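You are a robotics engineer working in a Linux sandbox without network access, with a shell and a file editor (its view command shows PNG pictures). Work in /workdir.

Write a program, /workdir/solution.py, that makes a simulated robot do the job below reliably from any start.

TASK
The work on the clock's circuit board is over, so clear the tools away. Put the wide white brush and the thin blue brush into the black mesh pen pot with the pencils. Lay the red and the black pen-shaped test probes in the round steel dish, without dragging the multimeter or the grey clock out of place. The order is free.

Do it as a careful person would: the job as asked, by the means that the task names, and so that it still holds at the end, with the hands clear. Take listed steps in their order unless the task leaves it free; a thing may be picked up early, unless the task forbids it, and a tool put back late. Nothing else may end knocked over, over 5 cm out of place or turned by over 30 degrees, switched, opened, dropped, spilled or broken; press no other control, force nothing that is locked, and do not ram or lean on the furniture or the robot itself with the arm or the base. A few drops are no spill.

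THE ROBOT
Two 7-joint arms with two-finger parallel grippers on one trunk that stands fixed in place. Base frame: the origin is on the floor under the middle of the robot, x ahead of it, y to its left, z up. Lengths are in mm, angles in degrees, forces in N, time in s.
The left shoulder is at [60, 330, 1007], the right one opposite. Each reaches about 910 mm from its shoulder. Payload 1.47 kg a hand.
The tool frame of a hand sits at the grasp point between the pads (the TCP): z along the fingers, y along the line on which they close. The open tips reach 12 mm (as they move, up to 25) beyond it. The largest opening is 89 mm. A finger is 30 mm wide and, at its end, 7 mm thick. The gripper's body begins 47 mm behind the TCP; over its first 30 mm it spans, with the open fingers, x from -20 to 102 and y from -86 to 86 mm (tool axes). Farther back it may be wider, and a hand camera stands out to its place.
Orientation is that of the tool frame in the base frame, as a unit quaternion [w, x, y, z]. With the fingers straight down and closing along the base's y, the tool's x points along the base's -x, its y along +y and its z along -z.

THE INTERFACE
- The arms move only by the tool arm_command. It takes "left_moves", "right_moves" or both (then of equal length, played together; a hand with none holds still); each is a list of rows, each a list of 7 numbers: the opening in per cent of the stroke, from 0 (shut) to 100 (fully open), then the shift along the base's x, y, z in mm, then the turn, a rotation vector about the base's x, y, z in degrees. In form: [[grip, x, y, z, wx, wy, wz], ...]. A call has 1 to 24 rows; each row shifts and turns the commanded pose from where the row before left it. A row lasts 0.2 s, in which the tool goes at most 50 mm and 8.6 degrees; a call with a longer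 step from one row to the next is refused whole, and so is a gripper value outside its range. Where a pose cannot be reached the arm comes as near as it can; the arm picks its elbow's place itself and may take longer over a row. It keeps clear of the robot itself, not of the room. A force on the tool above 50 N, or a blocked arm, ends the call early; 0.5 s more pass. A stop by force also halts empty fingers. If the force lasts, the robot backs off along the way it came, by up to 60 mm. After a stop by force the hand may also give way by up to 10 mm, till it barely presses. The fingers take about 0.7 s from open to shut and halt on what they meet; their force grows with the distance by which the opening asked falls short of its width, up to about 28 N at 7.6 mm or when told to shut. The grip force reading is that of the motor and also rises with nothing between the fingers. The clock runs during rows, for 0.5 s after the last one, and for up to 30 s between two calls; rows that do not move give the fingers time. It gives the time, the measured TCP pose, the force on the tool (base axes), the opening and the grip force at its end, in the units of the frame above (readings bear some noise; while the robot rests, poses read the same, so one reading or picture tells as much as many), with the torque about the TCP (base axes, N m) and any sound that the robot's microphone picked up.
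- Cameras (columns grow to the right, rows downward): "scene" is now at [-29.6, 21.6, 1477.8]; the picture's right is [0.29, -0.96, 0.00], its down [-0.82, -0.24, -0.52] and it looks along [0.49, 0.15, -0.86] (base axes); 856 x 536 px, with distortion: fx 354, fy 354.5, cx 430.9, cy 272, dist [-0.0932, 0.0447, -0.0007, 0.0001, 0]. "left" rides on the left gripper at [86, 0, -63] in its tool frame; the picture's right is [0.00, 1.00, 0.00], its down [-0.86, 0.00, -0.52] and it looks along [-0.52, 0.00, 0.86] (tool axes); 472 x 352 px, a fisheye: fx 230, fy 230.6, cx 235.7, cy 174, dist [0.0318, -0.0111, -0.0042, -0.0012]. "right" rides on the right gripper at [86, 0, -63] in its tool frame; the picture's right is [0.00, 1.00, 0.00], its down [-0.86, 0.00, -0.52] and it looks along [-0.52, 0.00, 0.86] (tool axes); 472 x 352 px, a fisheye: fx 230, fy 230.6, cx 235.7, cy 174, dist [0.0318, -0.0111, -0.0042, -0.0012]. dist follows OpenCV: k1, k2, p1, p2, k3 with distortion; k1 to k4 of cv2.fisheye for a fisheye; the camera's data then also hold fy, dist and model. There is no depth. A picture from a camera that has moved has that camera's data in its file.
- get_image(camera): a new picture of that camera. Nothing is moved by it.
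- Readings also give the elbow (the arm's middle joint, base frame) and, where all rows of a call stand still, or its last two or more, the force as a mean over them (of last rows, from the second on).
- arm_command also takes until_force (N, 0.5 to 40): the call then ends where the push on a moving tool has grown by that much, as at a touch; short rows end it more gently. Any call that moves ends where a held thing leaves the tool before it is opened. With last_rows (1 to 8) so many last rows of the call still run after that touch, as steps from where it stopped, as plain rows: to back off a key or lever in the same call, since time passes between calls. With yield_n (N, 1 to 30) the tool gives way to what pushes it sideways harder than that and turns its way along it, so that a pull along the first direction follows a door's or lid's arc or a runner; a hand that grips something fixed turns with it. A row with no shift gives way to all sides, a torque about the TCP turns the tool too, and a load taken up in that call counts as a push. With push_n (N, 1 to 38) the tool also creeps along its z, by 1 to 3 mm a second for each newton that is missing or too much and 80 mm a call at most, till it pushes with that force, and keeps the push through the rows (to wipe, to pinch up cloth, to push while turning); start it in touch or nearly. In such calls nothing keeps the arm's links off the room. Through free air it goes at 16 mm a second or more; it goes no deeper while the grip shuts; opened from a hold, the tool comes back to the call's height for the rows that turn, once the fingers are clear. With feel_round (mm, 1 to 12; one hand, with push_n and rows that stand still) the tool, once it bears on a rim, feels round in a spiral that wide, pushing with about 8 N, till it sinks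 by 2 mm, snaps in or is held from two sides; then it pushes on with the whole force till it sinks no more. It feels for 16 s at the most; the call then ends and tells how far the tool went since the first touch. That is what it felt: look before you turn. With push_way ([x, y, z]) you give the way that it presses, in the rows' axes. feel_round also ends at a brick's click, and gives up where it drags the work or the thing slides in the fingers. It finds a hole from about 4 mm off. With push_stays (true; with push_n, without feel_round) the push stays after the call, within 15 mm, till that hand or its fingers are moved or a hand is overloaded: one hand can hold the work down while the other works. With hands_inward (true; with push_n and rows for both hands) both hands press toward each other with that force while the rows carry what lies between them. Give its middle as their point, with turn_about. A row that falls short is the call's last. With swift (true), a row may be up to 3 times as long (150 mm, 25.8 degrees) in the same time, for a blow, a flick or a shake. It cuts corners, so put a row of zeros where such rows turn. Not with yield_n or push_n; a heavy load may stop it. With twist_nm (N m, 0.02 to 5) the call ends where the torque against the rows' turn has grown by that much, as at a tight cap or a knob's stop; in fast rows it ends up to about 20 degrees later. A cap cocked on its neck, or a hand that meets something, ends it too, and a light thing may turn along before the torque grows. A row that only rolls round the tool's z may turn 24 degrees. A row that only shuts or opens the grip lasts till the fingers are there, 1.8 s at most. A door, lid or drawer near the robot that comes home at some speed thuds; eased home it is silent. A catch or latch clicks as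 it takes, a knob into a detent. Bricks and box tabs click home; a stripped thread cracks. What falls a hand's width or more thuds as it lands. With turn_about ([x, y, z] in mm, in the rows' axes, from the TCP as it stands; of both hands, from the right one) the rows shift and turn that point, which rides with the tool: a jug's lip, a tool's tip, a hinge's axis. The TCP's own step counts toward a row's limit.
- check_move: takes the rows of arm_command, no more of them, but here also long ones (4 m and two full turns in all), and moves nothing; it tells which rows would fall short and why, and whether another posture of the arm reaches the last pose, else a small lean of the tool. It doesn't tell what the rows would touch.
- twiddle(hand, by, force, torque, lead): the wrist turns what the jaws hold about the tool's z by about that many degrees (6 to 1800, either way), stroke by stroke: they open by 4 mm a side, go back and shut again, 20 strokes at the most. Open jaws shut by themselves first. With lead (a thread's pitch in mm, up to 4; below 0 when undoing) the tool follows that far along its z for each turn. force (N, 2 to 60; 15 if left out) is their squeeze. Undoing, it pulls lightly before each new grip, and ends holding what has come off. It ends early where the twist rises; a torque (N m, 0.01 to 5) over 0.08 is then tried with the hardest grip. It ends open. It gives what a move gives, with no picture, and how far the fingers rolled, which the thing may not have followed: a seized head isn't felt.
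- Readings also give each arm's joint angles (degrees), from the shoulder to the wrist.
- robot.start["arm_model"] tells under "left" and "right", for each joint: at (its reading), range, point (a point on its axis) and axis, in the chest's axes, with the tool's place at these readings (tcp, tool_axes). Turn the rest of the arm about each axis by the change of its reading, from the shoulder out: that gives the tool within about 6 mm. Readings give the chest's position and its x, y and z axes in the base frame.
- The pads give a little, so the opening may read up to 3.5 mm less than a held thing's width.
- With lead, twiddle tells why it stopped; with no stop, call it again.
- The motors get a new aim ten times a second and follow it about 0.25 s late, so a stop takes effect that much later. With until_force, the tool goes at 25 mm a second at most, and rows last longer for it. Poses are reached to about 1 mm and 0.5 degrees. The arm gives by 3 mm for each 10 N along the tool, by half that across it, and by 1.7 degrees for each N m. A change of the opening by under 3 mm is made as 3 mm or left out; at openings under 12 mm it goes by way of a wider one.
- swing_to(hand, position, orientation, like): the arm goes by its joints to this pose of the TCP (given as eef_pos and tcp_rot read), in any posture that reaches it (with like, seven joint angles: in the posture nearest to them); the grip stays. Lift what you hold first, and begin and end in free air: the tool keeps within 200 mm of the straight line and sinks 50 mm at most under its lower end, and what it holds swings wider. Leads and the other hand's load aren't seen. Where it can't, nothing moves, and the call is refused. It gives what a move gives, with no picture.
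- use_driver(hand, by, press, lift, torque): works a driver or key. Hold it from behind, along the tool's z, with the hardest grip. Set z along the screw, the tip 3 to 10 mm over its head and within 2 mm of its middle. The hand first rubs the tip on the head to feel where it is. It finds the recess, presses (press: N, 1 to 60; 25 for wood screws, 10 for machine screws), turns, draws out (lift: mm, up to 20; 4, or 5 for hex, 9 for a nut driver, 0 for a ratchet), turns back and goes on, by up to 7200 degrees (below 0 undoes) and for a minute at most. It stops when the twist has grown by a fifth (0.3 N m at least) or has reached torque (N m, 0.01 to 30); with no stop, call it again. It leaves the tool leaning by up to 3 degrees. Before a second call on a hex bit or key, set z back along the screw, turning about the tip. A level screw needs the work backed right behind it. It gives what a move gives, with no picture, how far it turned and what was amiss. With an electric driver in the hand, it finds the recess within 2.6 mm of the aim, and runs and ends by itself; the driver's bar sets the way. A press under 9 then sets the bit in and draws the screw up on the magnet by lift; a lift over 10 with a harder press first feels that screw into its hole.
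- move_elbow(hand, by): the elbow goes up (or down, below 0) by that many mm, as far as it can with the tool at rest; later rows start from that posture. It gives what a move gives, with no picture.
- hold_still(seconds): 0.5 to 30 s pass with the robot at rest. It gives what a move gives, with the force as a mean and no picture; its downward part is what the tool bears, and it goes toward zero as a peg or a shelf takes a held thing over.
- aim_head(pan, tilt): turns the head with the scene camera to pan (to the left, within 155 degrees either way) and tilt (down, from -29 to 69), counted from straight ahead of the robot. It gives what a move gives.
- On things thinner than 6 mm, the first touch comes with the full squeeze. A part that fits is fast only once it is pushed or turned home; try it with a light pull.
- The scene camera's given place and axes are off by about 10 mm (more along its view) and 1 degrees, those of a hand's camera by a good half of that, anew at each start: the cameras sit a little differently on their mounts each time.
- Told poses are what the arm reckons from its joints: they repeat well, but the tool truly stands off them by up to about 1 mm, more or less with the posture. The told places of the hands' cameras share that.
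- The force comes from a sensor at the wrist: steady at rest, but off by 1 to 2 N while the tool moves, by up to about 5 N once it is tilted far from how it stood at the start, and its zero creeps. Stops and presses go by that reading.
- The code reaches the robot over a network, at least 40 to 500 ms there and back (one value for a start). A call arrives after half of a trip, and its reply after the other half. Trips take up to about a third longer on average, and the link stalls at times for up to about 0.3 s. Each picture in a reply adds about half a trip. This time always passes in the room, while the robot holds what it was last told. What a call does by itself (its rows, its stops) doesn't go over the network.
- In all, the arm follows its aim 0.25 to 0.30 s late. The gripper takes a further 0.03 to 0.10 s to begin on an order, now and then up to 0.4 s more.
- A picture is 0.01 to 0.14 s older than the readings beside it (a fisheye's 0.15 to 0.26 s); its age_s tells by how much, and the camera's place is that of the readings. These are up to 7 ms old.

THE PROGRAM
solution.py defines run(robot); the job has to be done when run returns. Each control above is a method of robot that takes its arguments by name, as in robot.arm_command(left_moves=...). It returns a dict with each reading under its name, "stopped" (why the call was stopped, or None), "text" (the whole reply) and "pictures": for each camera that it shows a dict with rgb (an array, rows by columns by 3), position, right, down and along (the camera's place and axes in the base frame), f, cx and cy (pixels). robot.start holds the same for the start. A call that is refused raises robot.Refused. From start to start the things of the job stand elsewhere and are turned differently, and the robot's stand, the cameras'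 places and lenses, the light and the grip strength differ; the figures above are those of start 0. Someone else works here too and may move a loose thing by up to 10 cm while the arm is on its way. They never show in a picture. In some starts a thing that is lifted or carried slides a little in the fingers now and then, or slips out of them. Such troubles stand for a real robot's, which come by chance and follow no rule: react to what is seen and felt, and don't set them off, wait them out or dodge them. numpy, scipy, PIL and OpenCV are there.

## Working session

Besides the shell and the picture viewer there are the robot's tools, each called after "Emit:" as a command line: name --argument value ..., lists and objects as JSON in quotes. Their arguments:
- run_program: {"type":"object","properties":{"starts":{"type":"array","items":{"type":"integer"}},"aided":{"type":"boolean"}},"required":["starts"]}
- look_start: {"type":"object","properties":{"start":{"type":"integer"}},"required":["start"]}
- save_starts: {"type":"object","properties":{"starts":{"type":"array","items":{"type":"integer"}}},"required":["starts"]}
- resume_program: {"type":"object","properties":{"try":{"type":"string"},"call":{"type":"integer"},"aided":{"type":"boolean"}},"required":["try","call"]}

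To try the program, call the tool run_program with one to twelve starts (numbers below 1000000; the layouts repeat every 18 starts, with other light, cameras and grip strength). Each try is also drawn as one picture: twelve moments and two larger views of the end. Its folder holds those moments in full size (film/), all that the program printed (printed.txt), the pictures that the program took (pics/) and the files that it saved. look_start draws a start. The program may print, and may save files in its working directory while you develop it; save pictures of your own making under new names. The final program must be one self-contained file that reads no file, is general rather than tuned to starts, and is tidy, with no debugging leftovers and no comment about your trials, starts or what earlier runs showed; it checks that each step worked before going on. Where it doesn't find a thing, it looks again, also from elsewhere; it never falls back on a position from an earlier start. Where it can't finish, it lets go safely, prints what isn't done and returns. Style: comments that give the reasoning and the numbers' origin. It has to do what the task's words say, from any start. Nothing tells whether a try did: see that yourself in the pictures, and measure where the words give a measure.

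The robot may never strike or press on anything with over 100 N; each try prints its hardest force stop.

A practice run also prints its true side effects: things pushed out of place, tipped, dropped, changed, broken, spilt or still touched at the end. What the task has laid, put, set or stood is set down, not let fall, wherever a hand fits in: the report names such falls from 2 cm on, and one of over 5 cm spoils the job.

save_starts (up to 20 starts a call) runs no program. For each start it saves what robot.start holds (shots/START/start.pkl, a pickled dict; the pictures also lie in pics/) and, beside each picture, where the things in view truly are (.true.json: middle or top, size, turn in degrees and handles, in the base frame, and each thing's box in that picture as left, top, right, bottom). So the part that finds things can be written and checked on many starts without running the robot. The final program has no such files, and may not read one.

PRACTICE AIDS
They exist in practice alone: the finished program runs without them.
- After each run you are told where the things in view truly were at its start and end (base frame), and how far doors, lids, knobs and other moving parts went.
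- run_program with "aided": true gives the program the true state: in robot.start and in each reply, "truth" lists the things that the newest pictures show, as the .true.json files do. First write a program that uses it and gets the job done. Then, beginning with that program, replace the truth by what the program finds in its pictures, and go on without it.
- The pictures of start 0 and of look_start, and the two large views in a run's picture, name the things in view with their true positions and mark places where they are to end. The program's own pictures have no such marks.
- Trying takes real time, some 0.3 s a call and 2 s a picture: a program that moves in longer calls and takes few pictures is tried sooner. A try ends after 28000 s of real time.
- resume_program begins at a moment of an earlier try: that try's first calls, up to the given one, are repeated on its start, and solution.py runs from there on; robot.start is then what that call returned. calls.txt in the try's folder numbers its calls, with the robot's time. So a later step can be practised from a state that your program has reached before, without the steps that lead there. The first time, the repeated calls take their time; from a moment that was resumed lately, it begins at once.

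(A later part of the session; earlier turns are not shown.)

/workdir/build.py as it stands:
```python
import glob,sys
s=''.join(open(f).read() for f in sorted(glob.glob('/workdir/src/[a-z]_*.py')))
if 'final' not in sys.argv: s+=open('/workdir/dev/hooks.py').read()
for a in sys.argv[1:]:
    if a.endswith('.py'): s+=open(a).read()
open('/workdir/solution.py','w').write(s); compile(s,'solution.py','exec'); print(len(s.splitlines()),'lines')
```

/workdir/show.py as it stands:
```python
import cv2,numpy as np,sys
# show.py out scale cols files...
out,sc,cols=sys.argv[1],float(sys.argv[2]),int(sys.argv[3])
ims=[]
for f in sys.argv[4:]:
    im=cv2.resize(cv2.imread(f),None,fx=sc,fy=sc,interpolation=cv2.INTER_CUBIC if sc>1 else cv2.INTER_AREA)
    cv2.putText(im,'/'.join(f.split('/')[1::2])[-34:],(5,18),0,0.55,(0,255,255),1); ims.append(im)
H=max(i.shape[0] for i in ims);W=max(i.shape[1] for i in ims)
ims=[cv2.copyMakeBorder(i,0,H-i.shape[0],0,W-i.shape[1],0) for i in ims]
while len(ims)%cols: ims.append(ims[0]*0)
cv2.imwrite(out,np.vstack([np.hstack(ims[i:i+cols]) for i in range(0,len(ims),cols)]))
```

View /workdir/runs/041_start162/film.png

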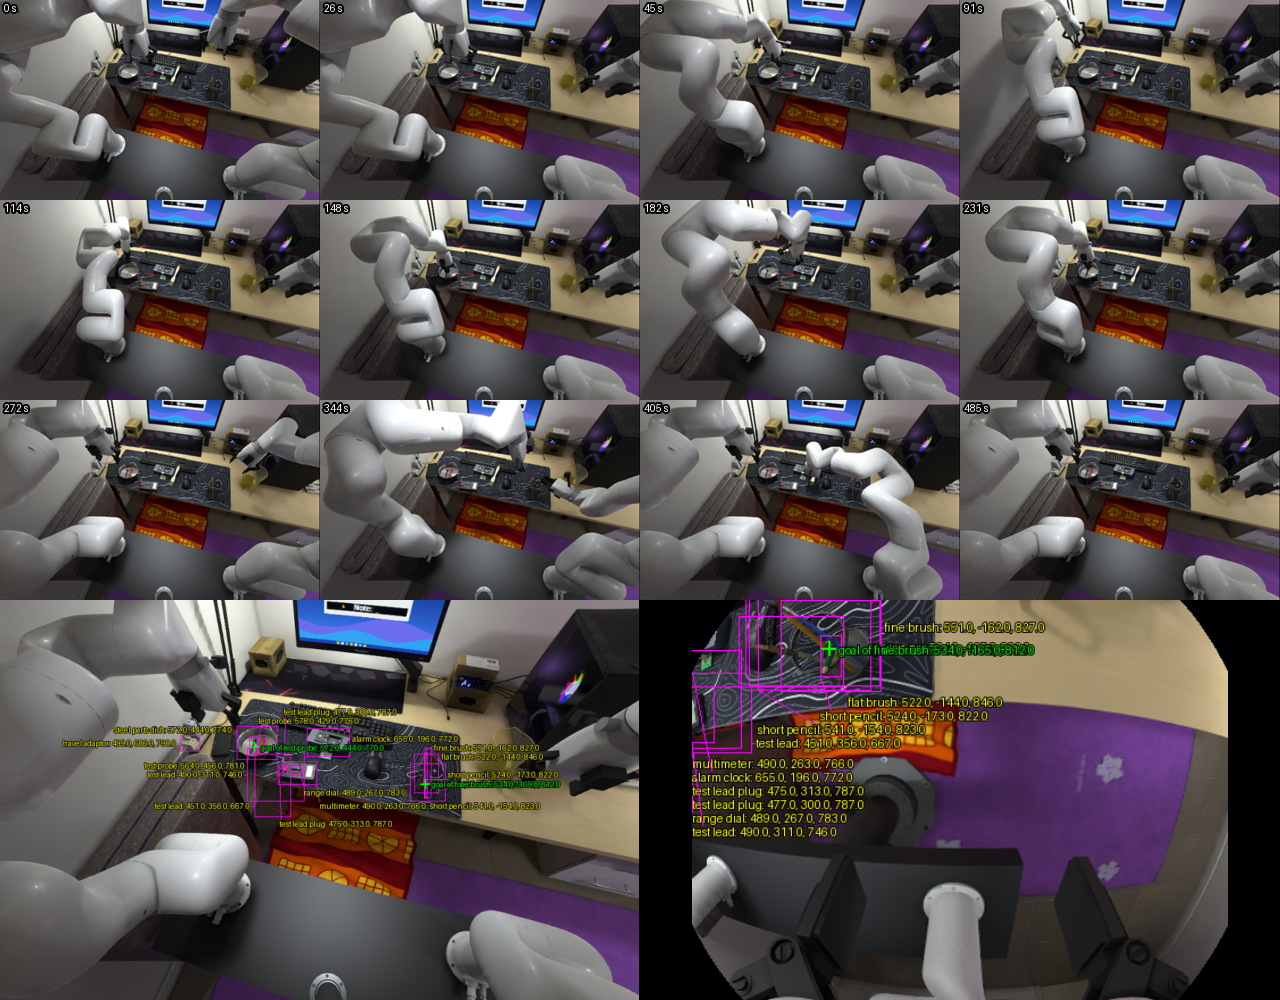

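```bash
cd /workdir; for d in runs/041_*; do echo $d; cat $d/printed.txt; ls $d $d/film | tr '\n' ' '; done
```

```text
runs/041_start162
runs/041_start162: calls.txt film film.png pics printed.txt solution.py  runs/041_start162/film: 00_0s.png 01_26s.png 02_45s.png 03_91s.png 04_114s.png 05_148s.png 06_182s.png 07_231s.png 08_272s.png 09_344s.png 10_405s.png 11_485s.png runs/041_start163
runs/041_start163: calls.txt film film.png pics printed.txt solution.py  runs/041_start163/film: 00_0s.png 01_25s.png 02_45s.png 03_67s.png 04_119s.png 05_153s.png 06_186s.png 07_239s.png 08_300s.png 09_380s.png 10_452s.png 11_543s.png 
```

Emit:
run_program --starts '[164,165,166,167,168,169,170,171]'

```text
start 164: the program ran to its end; ended at 560 s after 295 calls; force stops 0; side effects: none; picture: runs/042_start164/film.png
truly, at the start (base frame, mm): flat brush middle [579.0, 106.0, 774.0], turned 171.0 degrees; pen pot middle [521.0, -211.0, 802.0], turned -20.0 degrees; fine brush middle [629.0, -206.0, 756.0], turned -99.0 degrees; test probe middle [557.0, 271.0, 759.0], turned -88.0 degrees; steel parts dish middle [530.0, 460.0, 774.0], turned -90.0 degrees; test probe middle [673.0, 510.0, 759.0], turned -69.0 degrees; multimeter middle [443.0, 220.0, 766.0], turned 7.0 degrees; alarm clock middle [605.0, 196.0, 772.0], turned -95.0 degrees; short pencil middle [508.0, -211.0, 823.0], turned -20.0 degrees; short pencil middle [534.0, -211.0, 823.0], turned -20.0 degrees; computer mouse middle [547.0, 11.0, 773.0], turned -91.0 degrees; menu mouse button middle [585.0, -6.0, 775.0], slid to -0.0 (shut 0.0, open 1.0); test lead plug middle [457.0, 169.0, 787.0], turned 7.0 degrees; main mouse button middle [586.0, 26.0, 775.0], slid to -0.0 (shut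 0.0, open 1.0); test lead plug middle [456.0, 183.0, 787.0], turned 7.0 degrees; range dial middle [444.0, 216.0, 783.0], turned to 135.0 degrees (shut 0.0, open 270.0)
truly, at the end (base frame, mm): flat brush middle [506.0, -197.0, 836.0], turned -171.0 degrees; pen pot middle [522.0, -211.0, 802.0], turned -20.0 degrees; fine brush middle [511.0, -231.0, 831.0], turned -108.0 degrees; test probe middle [536.0, 448.0, 779.0], turned 26.0 degrees; steel parts dish middle [530.0, 460.0, 774.0], turned -90.0 degrees; test probe middle [530.0, 476.0, 774.0], turned 17.0 degrees; multimeter middle [443.0, 220.0, 766.0], turned 7.0 degrees; alarm clock middle [605.0, 196.0, 772.0], turned -95.0 degrees; short pencil middle [511.0, -211.0, 822.0], turned -4.0 degrees; short pencil middle [534.0, -211.0, 822.0], turned -17.0 degrees; test lead middle [497.0, 338.0, 769.0]; range dial middle [443.0, 216.0, 783.0], turned to 135.0 degrees (shut 0.0, open 270.0); test lead plug middle [456.0, 183.0, 787.0], turned 7.0 degrees; test lead plug middle [457.0, 169.0, 787.0], turned 7.0 degrees; plastic jug middle [634.0, -413.0, 818.0], turned -10.0 degrees; computer power button middle [705.0, -553.0, 1121.0], slid to -0.0 (shut 0.0, open 2.0)
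truly, parts that move: menu mouse button slides from 0 (shut) to 1 (open) mm: -0 at the start, -0 to -0 on the way, -0 at the end; main mouse button slides from 0 (shut) to 1 (open) mm: -0 at the start, -0 to -0 on the way, -0 at the end; range dial turns from 0 (shut) to 270 (open) degrees: 135 at the start, 135 to 135 on the way, 135 at the end; keypad enter key slides from 0 (shut) to 4 (open) mm: -0 at the start, -0 to -0 on the way, -0 at the end; keypad period key slides from 0 (shut) to 4 (open) mm: -0 at the start, -0 to -0 on the way, -0 at the end; keypad zero key slides from 0 (shut) to 4 (open) mm: -0 at the start, -0 to -0 on the way, -0 at the end; scroll wheel turns from 0 (shut) to 360 (open) degrees: -0 at the start, -0 to -0 on the way, -0 at the end; keypad plus key slides from 0 (shut) to 4 (open) mm: -0 at the start, -0 to -0 on the way, -0 at the end

start 165: the program ran to its end; ended at 440 s after 248 calls; force stops 0; side effects: none; picture: runs/042_start165/film.png
truly, at the start (base frame, mm): flat brush middle [679.0, 106.0, 774.0], turned 171.0 degrees; pen pot middle [639.0, -107.0, 802.0], turned -155.0 degrees; fine brush middle [552.0, -109.0, 756.0], turned -90.0 degrees; test probe middle [657.0, 271.0, 759.0], turned -88.0 degrees; steel parts dish middle [630.0, 460.0, 774.0], turned -90.0 degrees; test probe middle [705.0, 350.0, 759.0], turned -90.0 degrees; multimeter middle [566.0, 317.0, 766.0], turned -105.0 degrees; alarm clock middle [705.0, 196.0, 772.0], turned -95.0 degrees; short pencil middle [630.0, -116.0, 823.0], turned -155.0 degrees; test lead plug middle [514.0, 322.0, 787.0], turned -105.0 degrees; short pencil middle [648.0, -98.0, 823.0], turned -155.0 degrees; test lead plug middle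 [527.0, 319.0, 787.0], turned -105.0 degrees; range dial middle [562.0, 318.0, 783.0], turned to 135.0 degrees (shut 0.0, open 270.0); computer mouse middle [647.0, 11.0, 773.0], turned -91.0 degrees; menu mouse button middle [685.0, -6.0, 775.0], slid to -0.0 (shut 0.0, open 1.0); main mouse button middle [686.0, 26.0, 775.0], slid to -0.0 (shut 0.0, open 1.0)
truly, at the end (base frame, mm): flat brush middle [628.0, -120.0, 835.0], turned -169.0 degrees; pen pot middle [639.0, -107.0, 802.0], turned -154.0 degrees; fine brush middle [648.0, -77.0, 841.0], turned 59.0 degrees; test probe middle [637.0, 436.0, 781.0], turned 14.0 degrees; steel parts dish middle [630.0, 460.0, 774.0], turned -90.0 degrees; test probe middle [632.0, 473.0, 775.0], turned 16.0 degrees; multimeter middle [566.0, 317.0, 766.0], turned -105.0 degrees; alarm clock middle [705.0, 196.0, 772.0], turned -95.0 degrees; test lead plug middle [514.0, 322.0, 787.0], turned -105.0 degrees; test lead plug middle [527.0, 319.0, 787.0], turned -105.0 degrees; range dial middle [562.0, 318.0, 783.0], turned to 135.0 degrees (shut 0.0, open 270.0); test lead middle [578.0, 418.0, 763.0]; short pencil middle [629.0, -110.0, 821.0], turned -123.0 degrees; travel adaptor middle [549.0, 686.0, 798.0], turned -90.0 degrees; test lead middle [502.0, 389.0, 652.0]; short pencil middle [646.0, -95.0, 823.0], turned -165.0 degrees
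truly, parts that move: range dial turns from 0 (shut) to 270 (open) degrees: 135 at the start, 135 to 135 on the way, 135 at the end; menu mouse button slides from 0 (shut) to 1 (open) mm: -0 at the start, -0 to -0 on the way, -0 at the end; main mouse button slides from 0 (shut) to 1 (open) mm: -0 at the start, -0 to -0 on the way, -0 at the end; keypad enter key slides from 0 (shut) to 4 (open) mm: -0 at the start, -0 to -0 on the way, -0 at the end; keypad period key slides from 0 (shut) to 4 (open) mm: -0 at the start, -0 to -0 on the way, -0 at the end; keypad zero key slides from 0 (shut) to 4 (open) mm: -0 at the start, -0 to -0 on the way, -0 at the end; keypad three key slides from 0 (shut) to 4 (open) mm: -0 at the start, -0 to -0 on the way, -0 at the end; scroll wheel turns from 0 (shut) to 360 (open) degrees: -0 at the start, -0 to -0 on the way, -0 at the end

start 166: the program ran to its end; ended at 554 s after 303 calls; force stops 0; side effects: none; picture: runs/042_start166/film.png
truly, at the start (base frame, mm): flat brush middle [679.0, 156.0, 774.0], turned 171.0 degrees; pen pot middle [582.0, -135.0, 802.0], turned 93.0 degrees; fine brush middle [639.0, -37.0, 756.0], turned 0.0 degrees; test probe middle [657.0, 321.0, 759.0], turned -88.0 degrees; steel parts dish middle [630.0, 510.0, 774.0], turned -90.0 degrees; test probe middle [706.0, 400.0, 759.0], turned -90.0 degrees; multimeter middle [569.0, 346.0, 766.0], turned 180.0 degrees; alarm clock middle [705.0, 246.0, 772.0], turned -95.0 degrees; short pencil middle [577.0, -123.0, 823.0], turned 93.0 degrees; short pencil middle [587.0, -147.0, 823.0], turned 93.0 degrees; computer mouse middle [647.0, 61.0, 773.0], turned -91.0 degrees; menu mouse button middle [685.0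, 44.0, 775.0], slid to -0.0 (shut 0.0, open 1.0); main mouse button middle [686.0, 76.0, 775.0], slid to -0.0 (shut 0.0, open 1.0)
truly, at the end (base frame, mm): flat brush middle [563.0, -122.0, 846.0], turned -6.0 degrees; pen pot middle [582.0, -135.0, 802.0], turned 93.0 degrees; fine brush middle [564.0, -145.0, 830.0], turned -128.0 degrees; test probe middle [636.0, 497.0, 775.0], turned 7.0 degrees; steel parts dish middle [630.0, 510.0, 774.0], turned -90.0 degrees; test probe middle [637.0, 520.0, 777.0], turned -3.0 degrees; multimeter middle [569.0, 346.0, 766.0], turned 180.0 degrees; alarm clock middle [705.0, 246.0, 772.0], turned -95.0 degrees; test lead plug middle [561.0, 398.0, 787.0], turned 180.0 degrees; test lead plug middle [561.0, 384.0, 787.0], turned 180.0 degrees; range dial middle [569.0, 350.0, 783.0], turned to 135.0 degrees (shut 0.0, open 270.0); short pencil middle [588.0, -146.0, 822.0], turned 94.0 degrees; short pencil middle [580.0, -123.0, 822.0], turned 94.0 degrees; test lead middle [520.0, 429.0, 704.0]; test lead middle [647.0, 493.0, 779.0]; ribbon cable middle [667.0, 246.0, 777.0], its own corners [[664.0, 254.0, 762.0], [664.0, 237.0, 762.0], [677.0, 237.0, 788.0], [678.0, 254.0, 788.0]], 53% lying open
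truly, parts that move: menu mouse button slides from 0 (shut) to 1 (open) mm: -0 at the start, -0 to -0 on the way, -0 at the end; main mouse button slides from 0 (shut) to 1 (open) mm: -0 at the start, -0 to -0 on the way, -0 at the end; keypad enter key slides from 0 (shut) to 4 (open) mm: -0 at the start, -0 to -0 on the way, -0 at the end; keypad period key slides from 0 (shut) to 4 (open) mm: -0 at the start, -0 to -0 on the way, -0 at the end; keypad three key slides from 0 (shut) to 4 (open) mm: -0 at the start, -0 to -0 on the way, -0 at the end; scroll wheel turns from 0 (shut) to 360 (open) degrees: -0 at the start, -0 to -0 on the way, -0 at the end; keypad plus key slides from 0 (shut) to 4 (open) mm: -0 at the start, -0 to -0 on the way, -0 at the end; computer power button slides from 0 (shut) to 2 (open) mm: -0 at the start, -0 to -0 on the way, -0 at the end
Setback: no way to put the blue brush in its place.

start 167: the program ran to its end; ended at 446 s after 256 calls; force stops 0; side effects: none; picture: runs/042_start167/film.png
truly, at the start (base frame, mm): flat brush middle [629.0, 156.0, 774.0], turned 171.0 degrees; pen pot middle [530.0, -116.0, 802.0], turned -169.0 degrees; fine brush middle [624.0, -205.0, 756.0], turned -8.0 degrees; test probe middle [583.0, 361.0, 760.0], turned 97.0 degrees; steel parts dish middle [580.0, 510.0, 774.0], turned -90.0 degrees; test probe middle [755.0, 530.0, 758.0], turned -174.0 degrees; multimeter middle [510.0, 316.0, 766.0], turned -1.0 degrees; alarm clock middle [655.0, 246.0, 772.0], turned -95.0 degrees; range dial middle [510.0, 312.0, 783.0], turned to 135.0 degrees (shut 0.0, open 270.0); test lead plug middle [518.0, 278.0, 787.0], turned -1.0 degrees; test lead plug middle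 [517.0, 264.0, 787.0], turned -1.0 degrees; ribbon cable middle [617.0, 246.0, 777.0], its own corners [[614.0, 254.0, 762.0], [614.0, 237.0, 762.0], [627.0, 237.0, 788.0], [628.0, 254.0, 788.0]], 53% lying open; clock circuit board middle [599.0, 239.0, 757.0], turned -90.0 degrees; test lead middle [475.0, 339.0, 687.0]; short pencil middle [519.0, -123.0, 823.0], turned -169.0 degrees; short pencil middle [541.0, -110.0, 823.0], turned -169.0 degrees
truly, at the end (base frame, mm): flat brush middle [543.0, -110.0, 835.0], turned -3.0 degrees; pen pot middle [530.0, -116.0, 802.0], turned -169.0 degrees; fine brush middle [545.0, -128.0, 827.0], turned 0.0 degrees; test probe middle [567.0, 485.0, 784.0], turned 4.0 degrees; steel parts dish middle [580.0, 510.0, 774.0], turned -90.0 degrees; test probe middle [584.0, 522.0, 774.0], turned -4.0 degrees; multimeter middle [510.0, 316.0, 766.0], turned -1.0 degrees; alarm clock middle [655.0, 246.0, 772.0], turned -95.0 degrees; range dial middle [510.0, 312.0, 783.0], turned to 135.0 degrees (shut 0.0, open 270.0); test lead plug middle [517.0, 278.0, 787.0], turned -1.0 degrees; test lead plug middle [517.0, 264.0, 787.0], turned -1.0 degrees; test lead middle [541.0, 437.0, 764.0]; short pencil middle [519.0, -123.0, 822.0], turned -178.0 degrees; short pencil middle [542.0, -114.0, 822.0], turned -174.0 degrees; test lead middle [460.0, 355.0, 683.0]; ribbon cable middle [617.0, 246.0, 777.0], its own corners [[614.0, 254.0, 762.0], [614.0, 237.0, 762.0], [627.0, 237.0, 788.0], [628.0, 254.0, 788.0]], 53% lying open
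truly, parts that move: range dial turns from 0 (shut) to 270 (open) degrees: 135 at the start, 135 to 135 on the way, 135 at the end; menu mouse button slides from 0 (shut) to 1 (open) mm: -0 at the start, -0 to -0 on the way, -0 at the end; main mouse button slides from 0 (shut) to 1 (open) mm: -0 at the start, -0 to -0 on the way, -0 at the end; scroll wheel turns from 0 (shut) to 360 (open) degrees: -0 at the start, -0 to -0 on the way, -0 at the end; keypad enter key slides from 0 (shut) to 4 (open) mm: -0 at the start, -0 to -0 on the way, -0 at the end; keypad plus key slides from 0 (shut) to 4 (open) mm: -0 at the start, -0 to -0 on the way, -0 at the end; keypad period key slides from 0 (shut) to 4 (open) mm: -0 at the start, -0 to -0 on the way, -0 at the end; keypad three key slides from 0 (shut) to 4 (open) mm: -0 at the start, -0 to -0 on the way, -0 at the end

start 168: the program ran to its end; ended at 467 s after 255 calls; force stops 0; side effects: none; picture: runs/042_start168/film.png
truly, at the start (base frame, mm): flat brush middle [679.0, 156.0, 774.0], turned 171.0 degrees; pen pot middle [668.0, -188.0, 802.0], turned -170.0 degrees; fine brush middle [631.0, -25.0, 756.0], turned -6.0 degrees; test probe middle [657.0, 321.0, 759.0], turned -88.0 degrees; steel parts dish middle [630.0, 510.0, 774.0], turned -90.0 degrees; test probe middle [707.0, 400.0, 758.0], turned -90.0 degrees; multimeter middle [568.0, 313.0, 766.0], turned -12.0 degrees; alarm clock middle [705.0, 246.0, 772.0], turned -95.0 degrees; short pencil middle [657.0, -194.0, 823.0], turned -170.0 degrees; computer mouse middle [647.0, 61.0, 773.0], turned -91.0 degrees; short pencil middle [679.0, -182.0, 823.0], turned -170.0 degrees; menu mouse button middle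 [685.0, 44.0, 775.0], slid to -0.0 (shut 0.0, open 1.0); main mouse button middle [686.0, 76.0, 775.0], slid to -0.0 (shut 0.0, open 1.0); range dial middle [567.0, 309.0, 783.0], turned to 135.0 degrees (shut 0.0, open 270.0); test lead plug middle [568.0, 274.0, 787.0], turned -12.0 degrees; test lead plug middle [565.0, 260.0, 787.0], turned -12.0 degrees
truly, at the end (base frame, mm): flat brush middle [654.0, -199.0, 834.0], turned -178.0 degrees; pen pot middle [668.0, -188.0, 802.0], turned -170.0 degrees; fine brush middle [679.0, -158.0, 840.0], turned 63.0 degrees; test probe middle [638.0, 498.0, 776.0], turned 15.0 degrees; steel parts dish middle [630.0, 510.0, 774.0], turned -90.0 degrees; test probe middle [629.0, 526.0, 777.0], turned 14.0 degrees; multimeter middle [568.0, 313.0, 766.0], turned -12.0 degrees; alarm clock middle [705.0, 246.0, 772.0], turned -95.0 degrees; range dial middle [567.0, 309.0, 783.0], turned to 135.0 degrees (shut 0.0, open 270.0); test lead plug middle [568.0, 274.0, 787.0], turned -12.0 degrees; test lead middle [538.0, 430.0, 744.0]; test lead plug middle [565.0, 260.0, 787.0], turned -12.0 degrees; short pencil middle [656.0, -189.0, 822.0], turned -149.0 degrees; short pencil middle [678.0, -179.0, 823.0], turned -176.0 degrees; test lead middle [505.0, 376.0, 656.0]; ribbon cable middle [667.0, 246.0, 777.0], its own corners [[664.0, 254.0, 762.0], [664.0, 237.0, 762.0], [677.0, 237.0, 788.0], [678.0, 254.0, 788.0]], 53% lying open
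truly, parts that move: menu mouse button slides from 0 (shut) to 1 (open) mm: -0 at the start, -0 to -0 on the way, -0 at the end; main mouse button slides from 0 (shut) to 1 (open) mm: -0 at the start, -0 to -0 on the way, -0 at the end; range dial turns from 0 (shut) to 270 (open) degrees: 135 at the start, 135 to 135 on the way, 135 at the end; keypad enter key slides from 0 (shut) to 4 (open) mm: -0 at the start, -0 to -0 on the way, -0 at the end; keypad period key slides from 0 (shut) to 4 (open) mm: -0 at the start, -0 to -0 on the way, -0 at the end; keypad three key slides from 0 (shut) to 4 (open) mm: -0 at the start, -0 to -0 on the way, -0 at the end; scroll wheel turns from 0 (shut) to 360 (open) degrees: -0 at the start, -0 to -0 on the way, -0 at the end; keypad plus key slides from 0 (shut) to 4 (open) mm: -0 at the start, -0 to -0 on the way, -0 at the end

start 169: the program ran to its end; ended at 517 s after 263 calls; force stops 0; side effects: none; picture: runs/042_start169/film.png
truly, at the start (base frame, mm): flat brush middle [579.0, 107.0, 774.0], turned 171.0 degrees; pen pot middle [456.0, -245.0, 802.0], turned 48.0 degrees; fine brush middle [621.0, -137.0, 756.0], turned -77.0 degrees; test probe middle [557.0, 271.0, 759.0], turned -88.0 degrees; steel parts dish middle [530.0, 460.0, 774.0], turned -90.0 degrees; test probe middle [606.0, 350.0, 759.0], turned -89.0 degrees; multimeter middle [471.0, 302.0, 766.0], turned -18.0 degrees; alarm clock middle [605.0, 196.0, 772.0], turned -95.0 degrees; test lead plug middle [463.0, 250.0, 787.0], turned -18.0 degrees; test lead plug middle [467.0, 263.0, 787.0], turned -18.0 degrees; range dial middle [470.0, 298.0, 783.0], turned to 135.0 degrees (shut 0.0, open 270.0); ribbon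 cable middle [567.0, 196.0, 777.0], its own corners [[564.0, 204.0, 762.0], [564.0, 187.0, 762.0], [577.0, 188.0, 788.0], [578.0, 205.0, 788.0]], 53% lying open; test lead middle [452.0, 267.0, 722.0]; clock circuit board middle [549.0, 190.0, 757.0], turned -90.0 degrees; short pencil middle [461.0, -233.0, 823.0], turned 48.0 degrees; space key middle [667.0, 275.0, 782.0], slid to -0.0 (shut 0.0, open 4.0)
truly, at the end (base frame, mm): flat brush middle [438.0, -233.0, 846.0], turned 159.0 degrees; pen pot middle [456.0, -245.0, 802.0], turned 48.0 degrees; fine brush middle [465.0, -215.0, 840.0], turned 48.0 degrees; test probe middle [538.0, 449.0, 776.0], turned 16.0 degrees; steel parts dish middle [530.0, 460.0, 774.0], turned -90.0 degrees; test probe middle [529.0, 475.0, 775.0], turned 24.0 degrees; multimeter middle [471.0, 302.0, 766.0], turned -18.0 degrees; alarm clock middle [605.0, 196.0, 772.0], turned -95.0 degrees; short pencil middle [451.0, -257.0, 823.0], turned 48.0 degrees; short pencil middle [461.0, -233.0, 823.0], turned 48.0 degrees; range dial middle [470.0, 298.0, 783.0], turned to 135.0 degrees (shut 0.0, open 270.0); test lead plug middle [467.0, 263.0, 787.0], turned -18.0 degrees; test lead plug middle [462.0, 250.0, 787.0], turned -18.0 degrees; test lead middle [432.0, 271.0, 732.0]; plastic jug middle [634.0, -413.0, 818.0], turned -10.0 degrees; computer power button middle [705.0, -553.0, 1121.0], slid to -0.0 (shut 0.0, open 2.0)
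truly, parts that move: range dial turns from 0 (shut) to 270 (open) degrees: 135 at the start, 135 to 135 on the way, 135 at the end; space key slides from 0 (shut) to 4 (open) mm: -0 at the start, -0 to -0 on the way, -0 at the end; menu mouse button slides from 0 (shut) to 1 (open) mm: -0 at the start, -0 to -0 on the way, -0 at the end; keypad enter key slides from 0 (shut) to 4 (open) mm: -0 at the start, -0 to -0 on the way, -0 at the end; main mouse button slides from 0 (shut) to 1 (open) mm: -0 at the start, -0 to -0 on the way, -0 at the end; keypad period key slides from 0 (shut) to 4 (open) mm: -0 at the start, -0 to -0 on the way, -0 at the end; keypad three key slides from 0 (shut) to 4 (open) mm: -0 at the start, -0 to -0 on the way, -0 at the end; scroll wheel turns from 0 (shut) to 360 (open) degrees: -0 at the start, -0 to -0 on the way, -0 at the end

start 170: the program ran to its end; ended at 452 s after 255 calls; force stops 0; side effects: none; picture: runs/042_start170/film.png
truly, at the start (base frame, mm): flat brush middle [629.0, 107.0, 774.0], turned 171.0 degrees; pen pot middle [535.0, -195.0, 802.0], turned -12.0 degrees; fine brush middle [467.0, -143.0, 756.0], turned 89.0 degrees; test probe middle [607.0, 271.0, 759.0], turned -88.0 degrees; steel parts dish middle [580.0, 460.0, 774.0], turned -90.0 degrees; test probe middle [744.0, 453.0, 758.0], turned -179.0 degrees; multimeter middle [510.0, 299.0, 766.0], turned -50.0 degrees; alarm clock middle [655.0, 196.0, 772.0], turned -95.0 degrees; short pencil middle [522.0, -197.0, 823.0], turned -12.0 degrees; short pencil middle [548.0, -193.0, 823.0], turned -12.0 degrees; computer mouse middle [597.0, 11.0, 773.0], turned -91.0 degrees; menu mouse button middle [635.0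, -6.0, 775.0], slid to -0.0 (shut 0.0, open 1.0); main mouse button middle [636.0, 26.0, 775.0], slid to -0.0 (shut 0.0, open 1.0); keypad period key middle [709.0, 6.0, 782.0], slid to -0.0 (shut 0.0, open 4.0); keypad zero key middle [710.0, 35.0, 782.0], slid to -0.0 (shut 0.0, open 4.0); keypad enter key middle [718.0, -13.0, 782.0], slid to -0.0 (shut 0.0, open 4.0)
truly, at the end (base frame, mm): flat brush middle [541.0, -208.0, 835.0], turned -26.0 degrees; pen pot middle [535.0, -195.0, 802.0], turned -12.0 degrees; fine brush middle [546.0, -207.0, 827.0], turned -29.0 degrees; test probe middle [589.0, 437.0, 781.0], turned 24.0 degrees; steel parts dish middle [580.0, 460.0, 774.0], turned -90.0 degrees; test probe middle [568.0, 478.0, 779.0], turned 43.0 degrees; multimeter middle [510.0, 299.0, 766.0], turned -49.0 degrees; alarm clock middle [655.0, 196.0, 772.0], turned -96.0 degrees; short pencil middle [525.0, -190.0, 822.0], turned -16.0 degrees; test lead plug middle [486.0, 268.0, 787.0], turned -49.0 degrees; test lead plug middle [475.0, 259.0, 787.0], turned -49.0 degrees; range dial middle [507.0, 297.0, 783.0], turned to 135.0 degrees (shut 0.0, open 270.0); short pencil middle [548.0, -190.0, 822.0], turned -21.0 degrees; test lead middle [532.0, 375.0, 770.0]; test lead middle [507.0, 338.0, 753.0]; travel adaptor middle [499.0, 686.0, 798.0], turned -90.0 degrees
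truly, parts that move: menu mouse button slides from 0 (shut) to 1 (open) mm: -0 at the start, -0 to -0 on the way, -0 at the end; main mouse button slides from 0 (shut) to 1 (open) mm: -0 at the start, -0 to -0 on the way, -0 at the end; keypad period key slides from 0 (shut) to 4 (open) mm: -0 at the start, -0 to -0 on the way, -0 at the end; keypad zero key slides from 0 (shut) to 4 (open) mm: -0 at the start, -0 to -0 on the way, -0 at the end; keypad enter key slides from 0 (shut) to 4 (open) mm: -0 at the start, -0 to -0 on the way, -0 at the end; keypad three key slides from 0 (shut) to 4 (open) mm: -0 at the start, -0 to -0 on the way, -0 at the end; scroll wheel turns from 0 (shut) to 360 (open) degrees: -0 at the start, -0 to -0 on the way, -0 at the end; keypad plus key slides from 0 (shut) to 4 (open) mm: -0 at the start, -0 to -0 on the way, -0 at the end

start 171: the program ran to its end; ended at 609 s after 294 calls; force stops 0; side effects: none; picture: runs/042_start171/film.png
truly, at the start (base frame, mm): flat brush middle [629.0, 106.0, 774.0], turned 171.0 degrees; pen pot middle [540.0, -181.0, 802.0], turned 113.0 degrees; fine brush middle [630.0, -171.0, 756.0], turned -103.0 degrees; test probe middle [607.0, 271.0, 759.0], turned -88.0 degrees; steel parts dish middle [544.0, 444.0, 774.0], turned 9.0 degrees; test probe middle [656.0, 350.0, 759.0], turned -89.0 degrees; multimeter middle [531.0, 279.0, 766.0], turned -5.0 degrees; alarm clock middle [655.0, 196.0, 772.0], turned -95.0 degrees; short pencil middle [531.0, -172.0, 823.0], turned 113.0 degrees; short pencil middle [549.0, -191.0, 823.0], turned 113.0 degrees; test lead plug middle [536.0, 240.0, 787.0], turned -5.0 degrees; test lead plug middle [535.0, 226.0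, 787.0], turned -5.0 degrees; range dial middle [531.0, 275.0, 783.0], turned to 135.0 degrees (shut 0.0, open 270.0); computer mouse middle [597.0, 11.0, 773.0], turned -91.0 degrees; test lead middle [509.0, 245.0, 734.0]; menu mouse button middle [635.0, -6.0, 775.0], slid to -0.0 (shut 0.0, open 1.0)
truly, at the end (base frame, mm): flat brush middle [512.0, -183.0, 840.0], turned -167.0 degrees; pen pot middle [540.0, -181.0, 802.0], turned 113.0 degrees; fine brush middle [529.0, -196.0, 828.0], turned -112.0 degrees; test probe middle [551.0, 430.0, 776.0], turned 14.0 degrees; steel parts dish middle [544.0, 444.0, 774.0], turned 9.0 degrees; test probe middle [532.0, 456.0, 781.0], turned 16.0 degrees; multimeter middle [531.0, 279.0, 766.0], turned -5.0 degrees; alarm clock middle [655.0, 196.0, 772.0], turned -95.0 degrees; short pencil middle [550.0, -191.0, 822.0], turned 110.0 degrees; short pencil middle [537.0, -170.0, 821.0], turned 135.0 degrees; range dial middle [531.0, 275.0, 783.0], turned to 135.0 degrees (shut 0.0, open 270.0); test lead plug middle [536.0, 240.0, 787.0], turned -5.0 degrees; test lead plug middle [535.0, 226.0, 787.0], turned -5.0 degrees; test lead middle [480.0, 249.0, 741.0]; travel adaptor middle [499.0, 686.0, 798.0], turned -90.0 degrees; plastic jug middle [684.0, -413.0, 818.0], turned -10.0 degrees
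truly, parts that move: range dial turns from 0 (shut) to 270 (open) degrees: 135 at the start, 135 to 135 on the way, 135 at the end; menu mouse button slides from 0 (shut) to 1 (open) mm: -0 at the start, -0 to -0 on the way, -0 at the end; main mouse button slides from 0 (shut) to 1 (open) mm: -0 at the start, -0 to -0 on the way, -0 at the end; keypad enter key slides from 0 (shut) to 4 (open) mm: -0 at the start, -0 to -0 on the way, -0 at the end; keypad period key slides from 0 (shut) to 4 (open) mm: -0 at the start, -0 to -0 on the way, -0 at the end; keypad three key slides from 0 (shut) to 4 (open) mm: -0 at the start, -0 to -0 on the way, -0 at the end; scroll wheel turns from 0 (shut) to 360 (open) degrees: -0 at the start, -0 to -0 on the way, -0 at the end; keypad plus key slides from 0 (shut) to 4 (open) mm: -0 at the start, -0 to -0 on the way, -0 at the end
```

View /workdir/runs/042_start166/film.png

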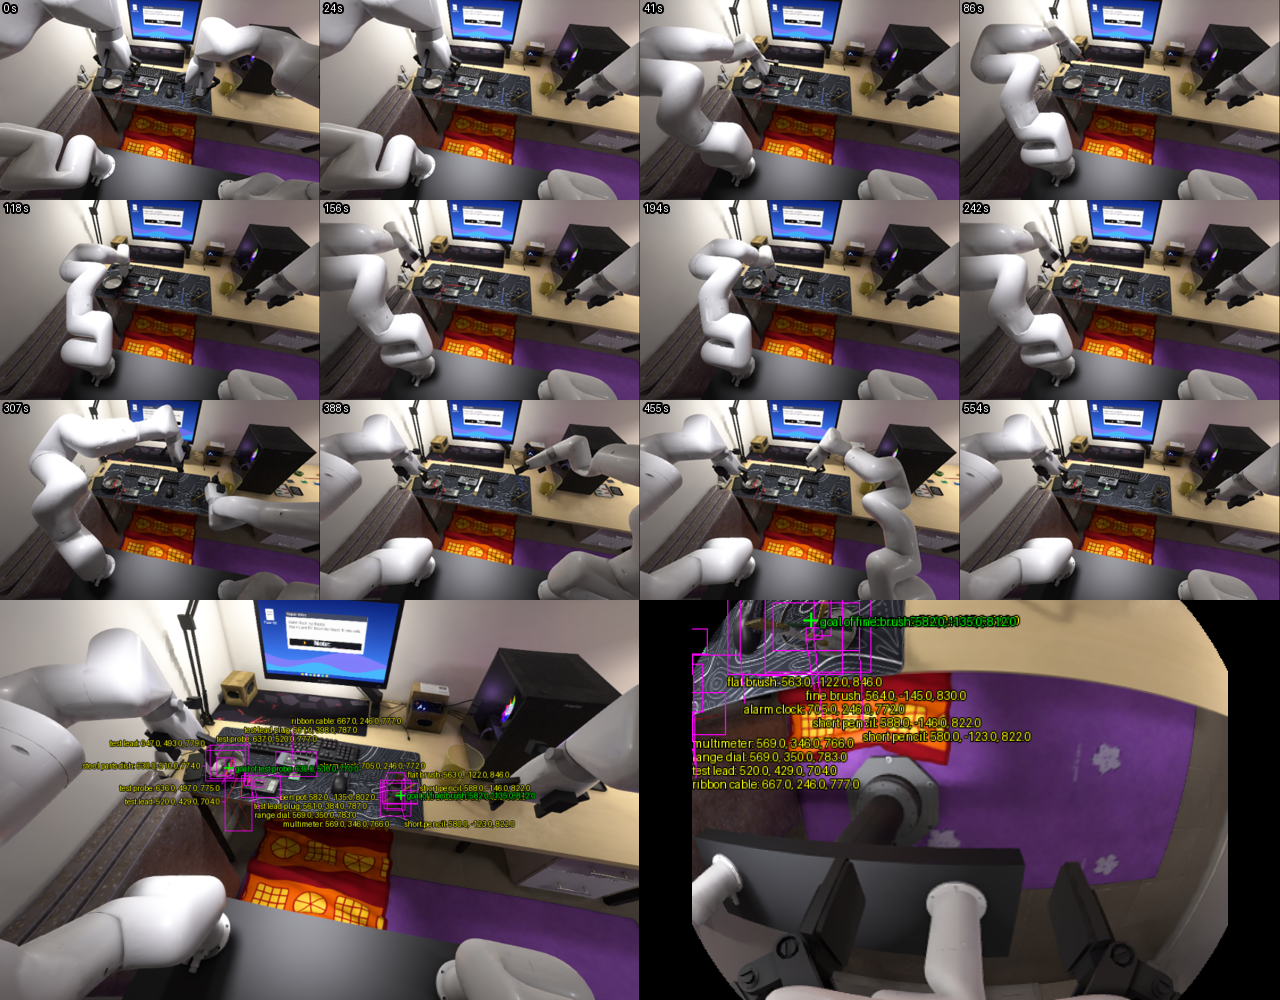

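```bash
cd /workdir; for d in runs/042_*; do echo $d $(cat $d/printed.txt); done; ls runs/042_start166/pics | tr '\n' ' '; awk '$2>270 && $2<420' runs/042_start166/calls.txt | tr '\n' ';'; ls -d runs/*_start{4,22,40,58,76,94,112,130,148} 2>/dev/null
```

```text
runs/042_start164
runs/042_start165
runs/042_start166 Setback: no way to put the blue brush in its place.
runs/042_start167
runs/042_start168
runs/042_start169
runs/042_start170
runs/042_start171
000_left.json 000_left.png 000_right.json 000_right.png 000_scene.json 000_scene.png 004_right.json 004_right.png 008_right.json 008_right.png 012_right.json 012_right.png 015_right.json 015_right.png 019_right.json 019_right.png 022_right.json 022_right.png 028_left.json 028_left.png 032_left.json 032_left.png 036_left.json 036_left.png 039_left.json 039_left.png 043_left.json 043_left.png 047_left.json 047_left.png 053_left.json 053_left.png 057_left.json 057_left.png 061_left.json 061_left.png 066_left.json 066_left.png 071_left.json 071_left.png 083_left.json 083_left.png 098_left.json 098_left.png 101_left.json 101_left.png 105_left.json 105_left.png 108_left.json 108_left.png 112_left.json 112_left.png 115_left.json 115_left.png 120_left.json 120_left.png 125_left.json 125_left.png 140_left.json 140_left.png 155_left.json 155_left.png 158_left.json 158_left.png 162_left.json 162_left.png 167_right.json 167_right.png 170_right.json 170_right.png 173_right.json 173_right.png 178_right.json 178_right.png 182_right.json 182_right.png 197_left.json 197_left.png 200_left.json 200_left.png 219_right.json 219_right.png 222_right.json 222_right.png 225_right.json 225_right.png 230_right.json 230_right.png 234_right.json 234_right.png 248_left.json 248_left.png 253_left.json 253_left.png 261_left.json 261_left.png 272_right.json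 272_right.png 275_right.json 275_right.png 278_right.json 278_right.png 281_right.json 281_right.png 285_right.json 285_right.png 288_right.json 288_right.png 292_right.json 292_right.png 296_right.json 296_right.png 311_left.json 311_left.png 319_left.json 319_left.png 331_right.json 331_right.png 337_right.json 337_right.png 342_right.json 342_right.png 147 275.6 s arm_command;148 278.4 s swing_to;149 279.5 s hold_still;150 279.6 s get_image;151 280.5 s arm_command;152 284.0 s arm_command;153 285.1 s hold_still;154 285.2 s get_image;155 286.1 s arm_command;156 287.3 s arm_command;157 289.0 s arm_command;158 289.8 s arm_command;159 291.3 s arm_command;160 293.1 s arm_command;161 293.8 s check_move;162 299.2 s arm_command;163 302.8 s arm_command;164 303.8 s arm_command;165 306.8 s swing_to;166 307.9 s hold_still;167 307.9 s get_image;168 310.6 s swing_to;169 311.7 s hold_still;170 311.8 s get_image;171 316.1 s swing_to;172 316.9 s check_move;173 322.5 s arm_command;174 326.3 s arm_command;175 326.4 s check_move;176 330.6 s arm_command;177 332.9 s arm_command;178 334.3 s arm_command;179 335.3 s arm_command;180 336.3 s arm_command;181 337.4 s arm_command;182 339.0 s arm_command;183 340.8 s arm_command;184 345.9 s swing_to;185 347.6 s arm_command;186 348.7 s hold_still;187 348.8 s get_image;188 351.4 s swing_to;189 352.5 s hold_still;190 352.6 s get_image;191 357.1 s swing_to;192 358.2 s hold_still;193 358.3 s get_image;194 365.9 s arm_command;195 367.7 s swing_to;196 368.8 s hold_still;197 368.9 s get_image;198 369.8 s arm_command;199 373.3 s arm_command;200 374.4 s hold_still;201 374.5 s get_image;202 375.4 s arm_command;203 376.6 s arm_command;204 378.1 s arm_command;205 379.0 s arm_command;206 380.4 s arm_command;207 382.2 s arm_command;208 382.7 s check_move;209 388.1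 s arm_command;210 392.7 s arm_command;211 393.8 s arm_command;212 396.3 s swing_to;213 397.4 s hold_still;214 397.5 s get_image;215 399.4 s swing_to;216 403.0 s swing_to;217 404.8 s swing_to;218 405.9 s hold_still;219 406.0 s get_image;220 408.4 s arm_command;221 408.6 s check_move;222 414.1 s arm_command;223 416.7 s arm_command;224 419.4 s arm_command;runs/005_start4
runs/009_start4
runs/017_start40
runs/020_start40
runs/020_start58
runs/021_start58
runs/022_start58
runs/024_start58
runs/025_start58
runs/029_start76
runs/033_start112
runs/036_start130
```

```bash
cd /workdir && python show.py v/a.png 2 2 runs/042_start166/pics/{197,200,248,253}_left.png; cat runs/042_start166/pics/197_left.json | head -c 600
```

```text
{"position": [582.8, 104.3, 1102.8], "right": [0.9624, -0.1914, 0.1924], "down": [-0.2672, -0.5442, 0.7952], "along": [-0.0476, -0.8168, -0.5749], "f": 230.0, "cx": 235.7, "cy": 174.0, "fy": 230.6, "dist": [0.0318, -0.0111, -0.0042, -0.0012], "model": "fisheye", "age_s": 0.198}
```

View /workdir/v/a.png

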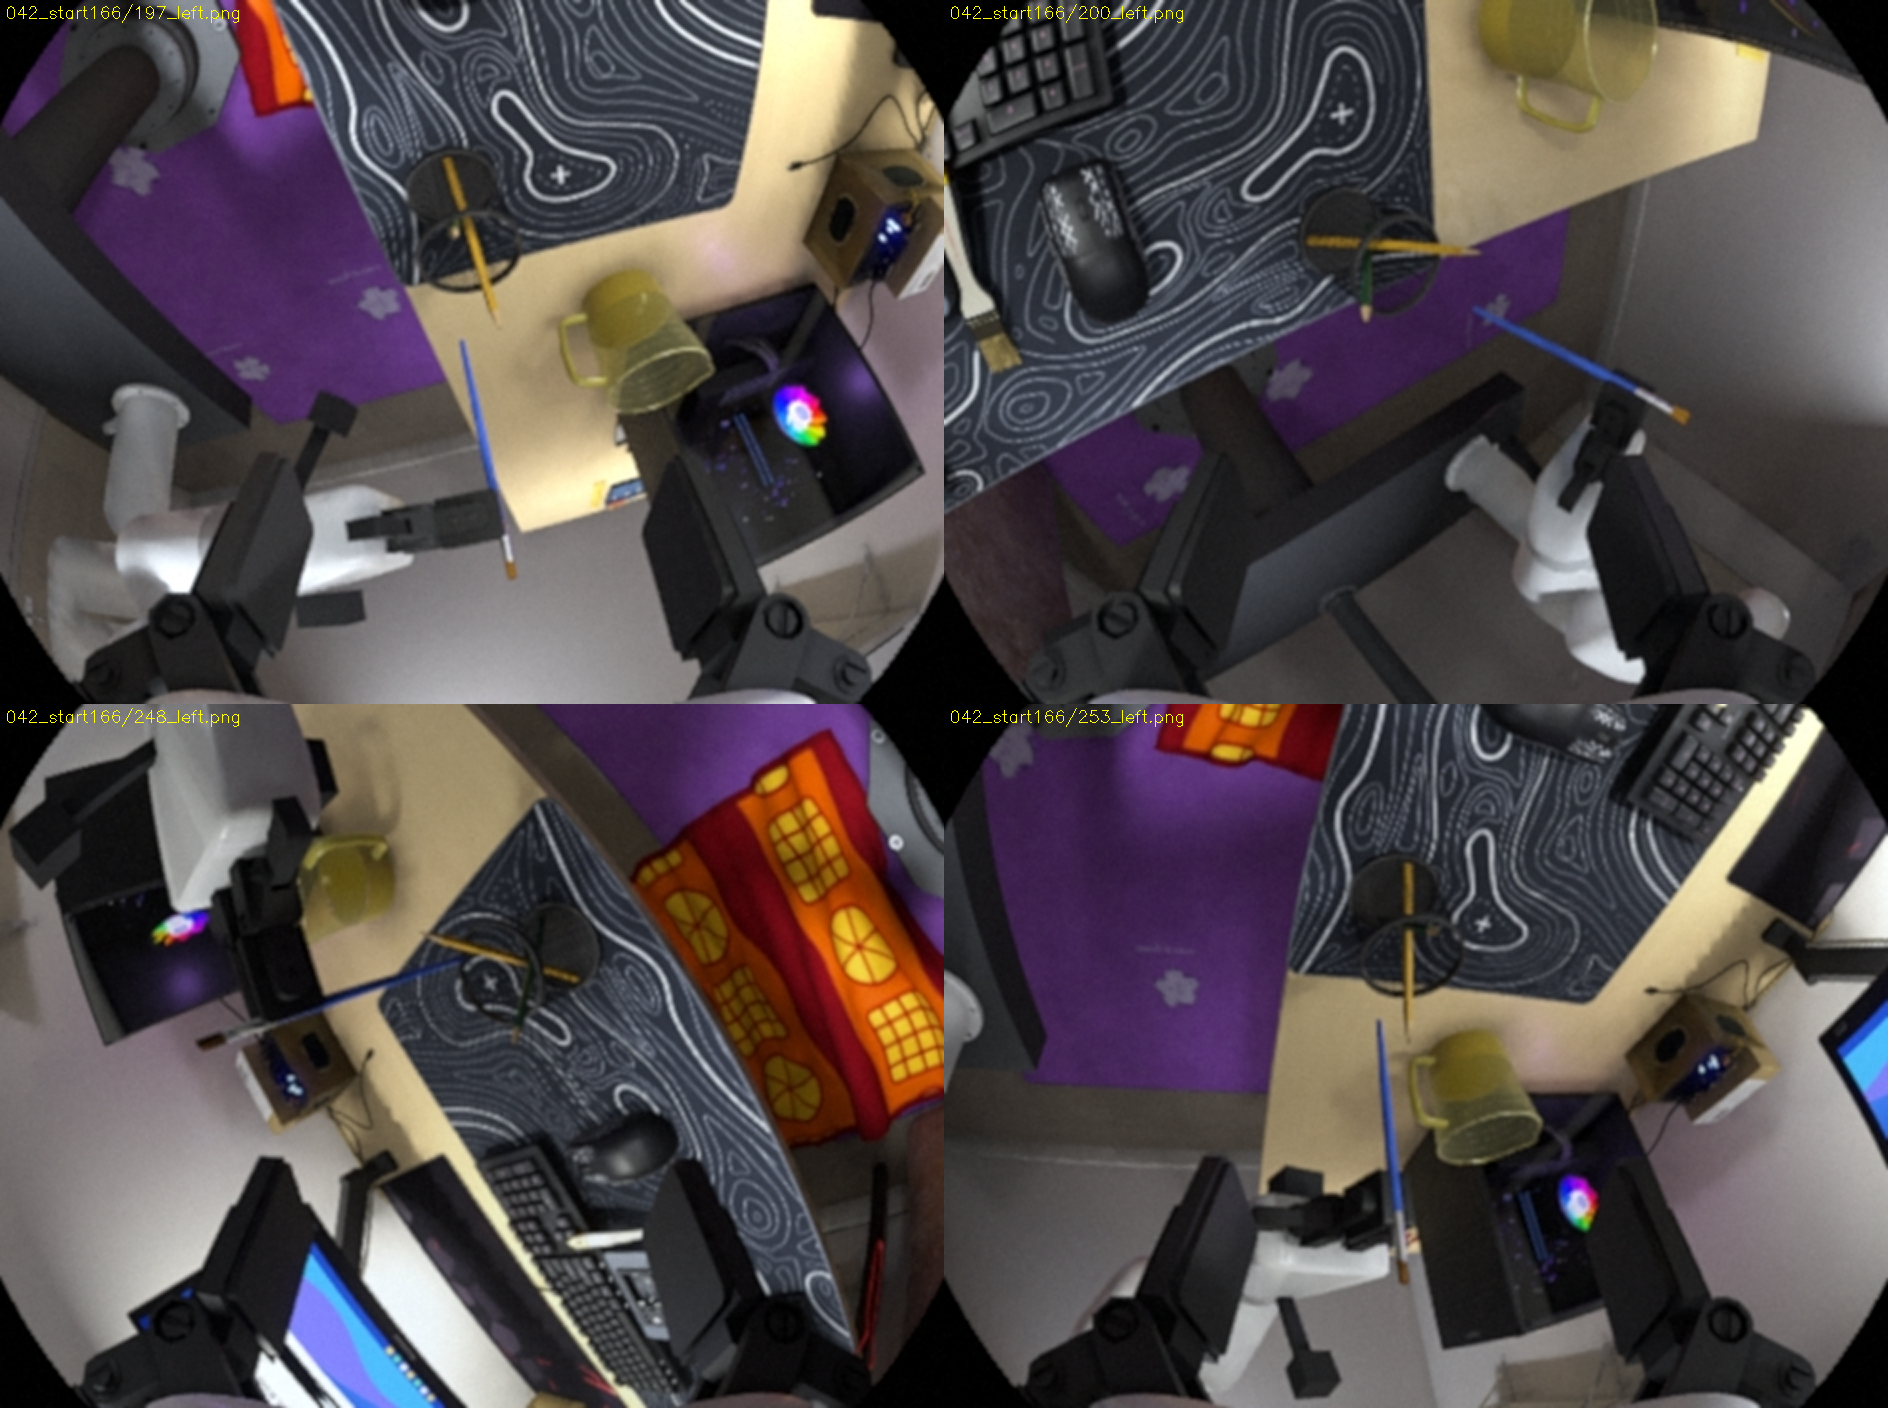

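```bash
cd /workdir && python build.py && head -3 runs/042_start166/calls.txt
```

```text
1846 lines
1 1.0 s arm_command
2 2.4 s swing_to
3 3.5 s hold_still
```

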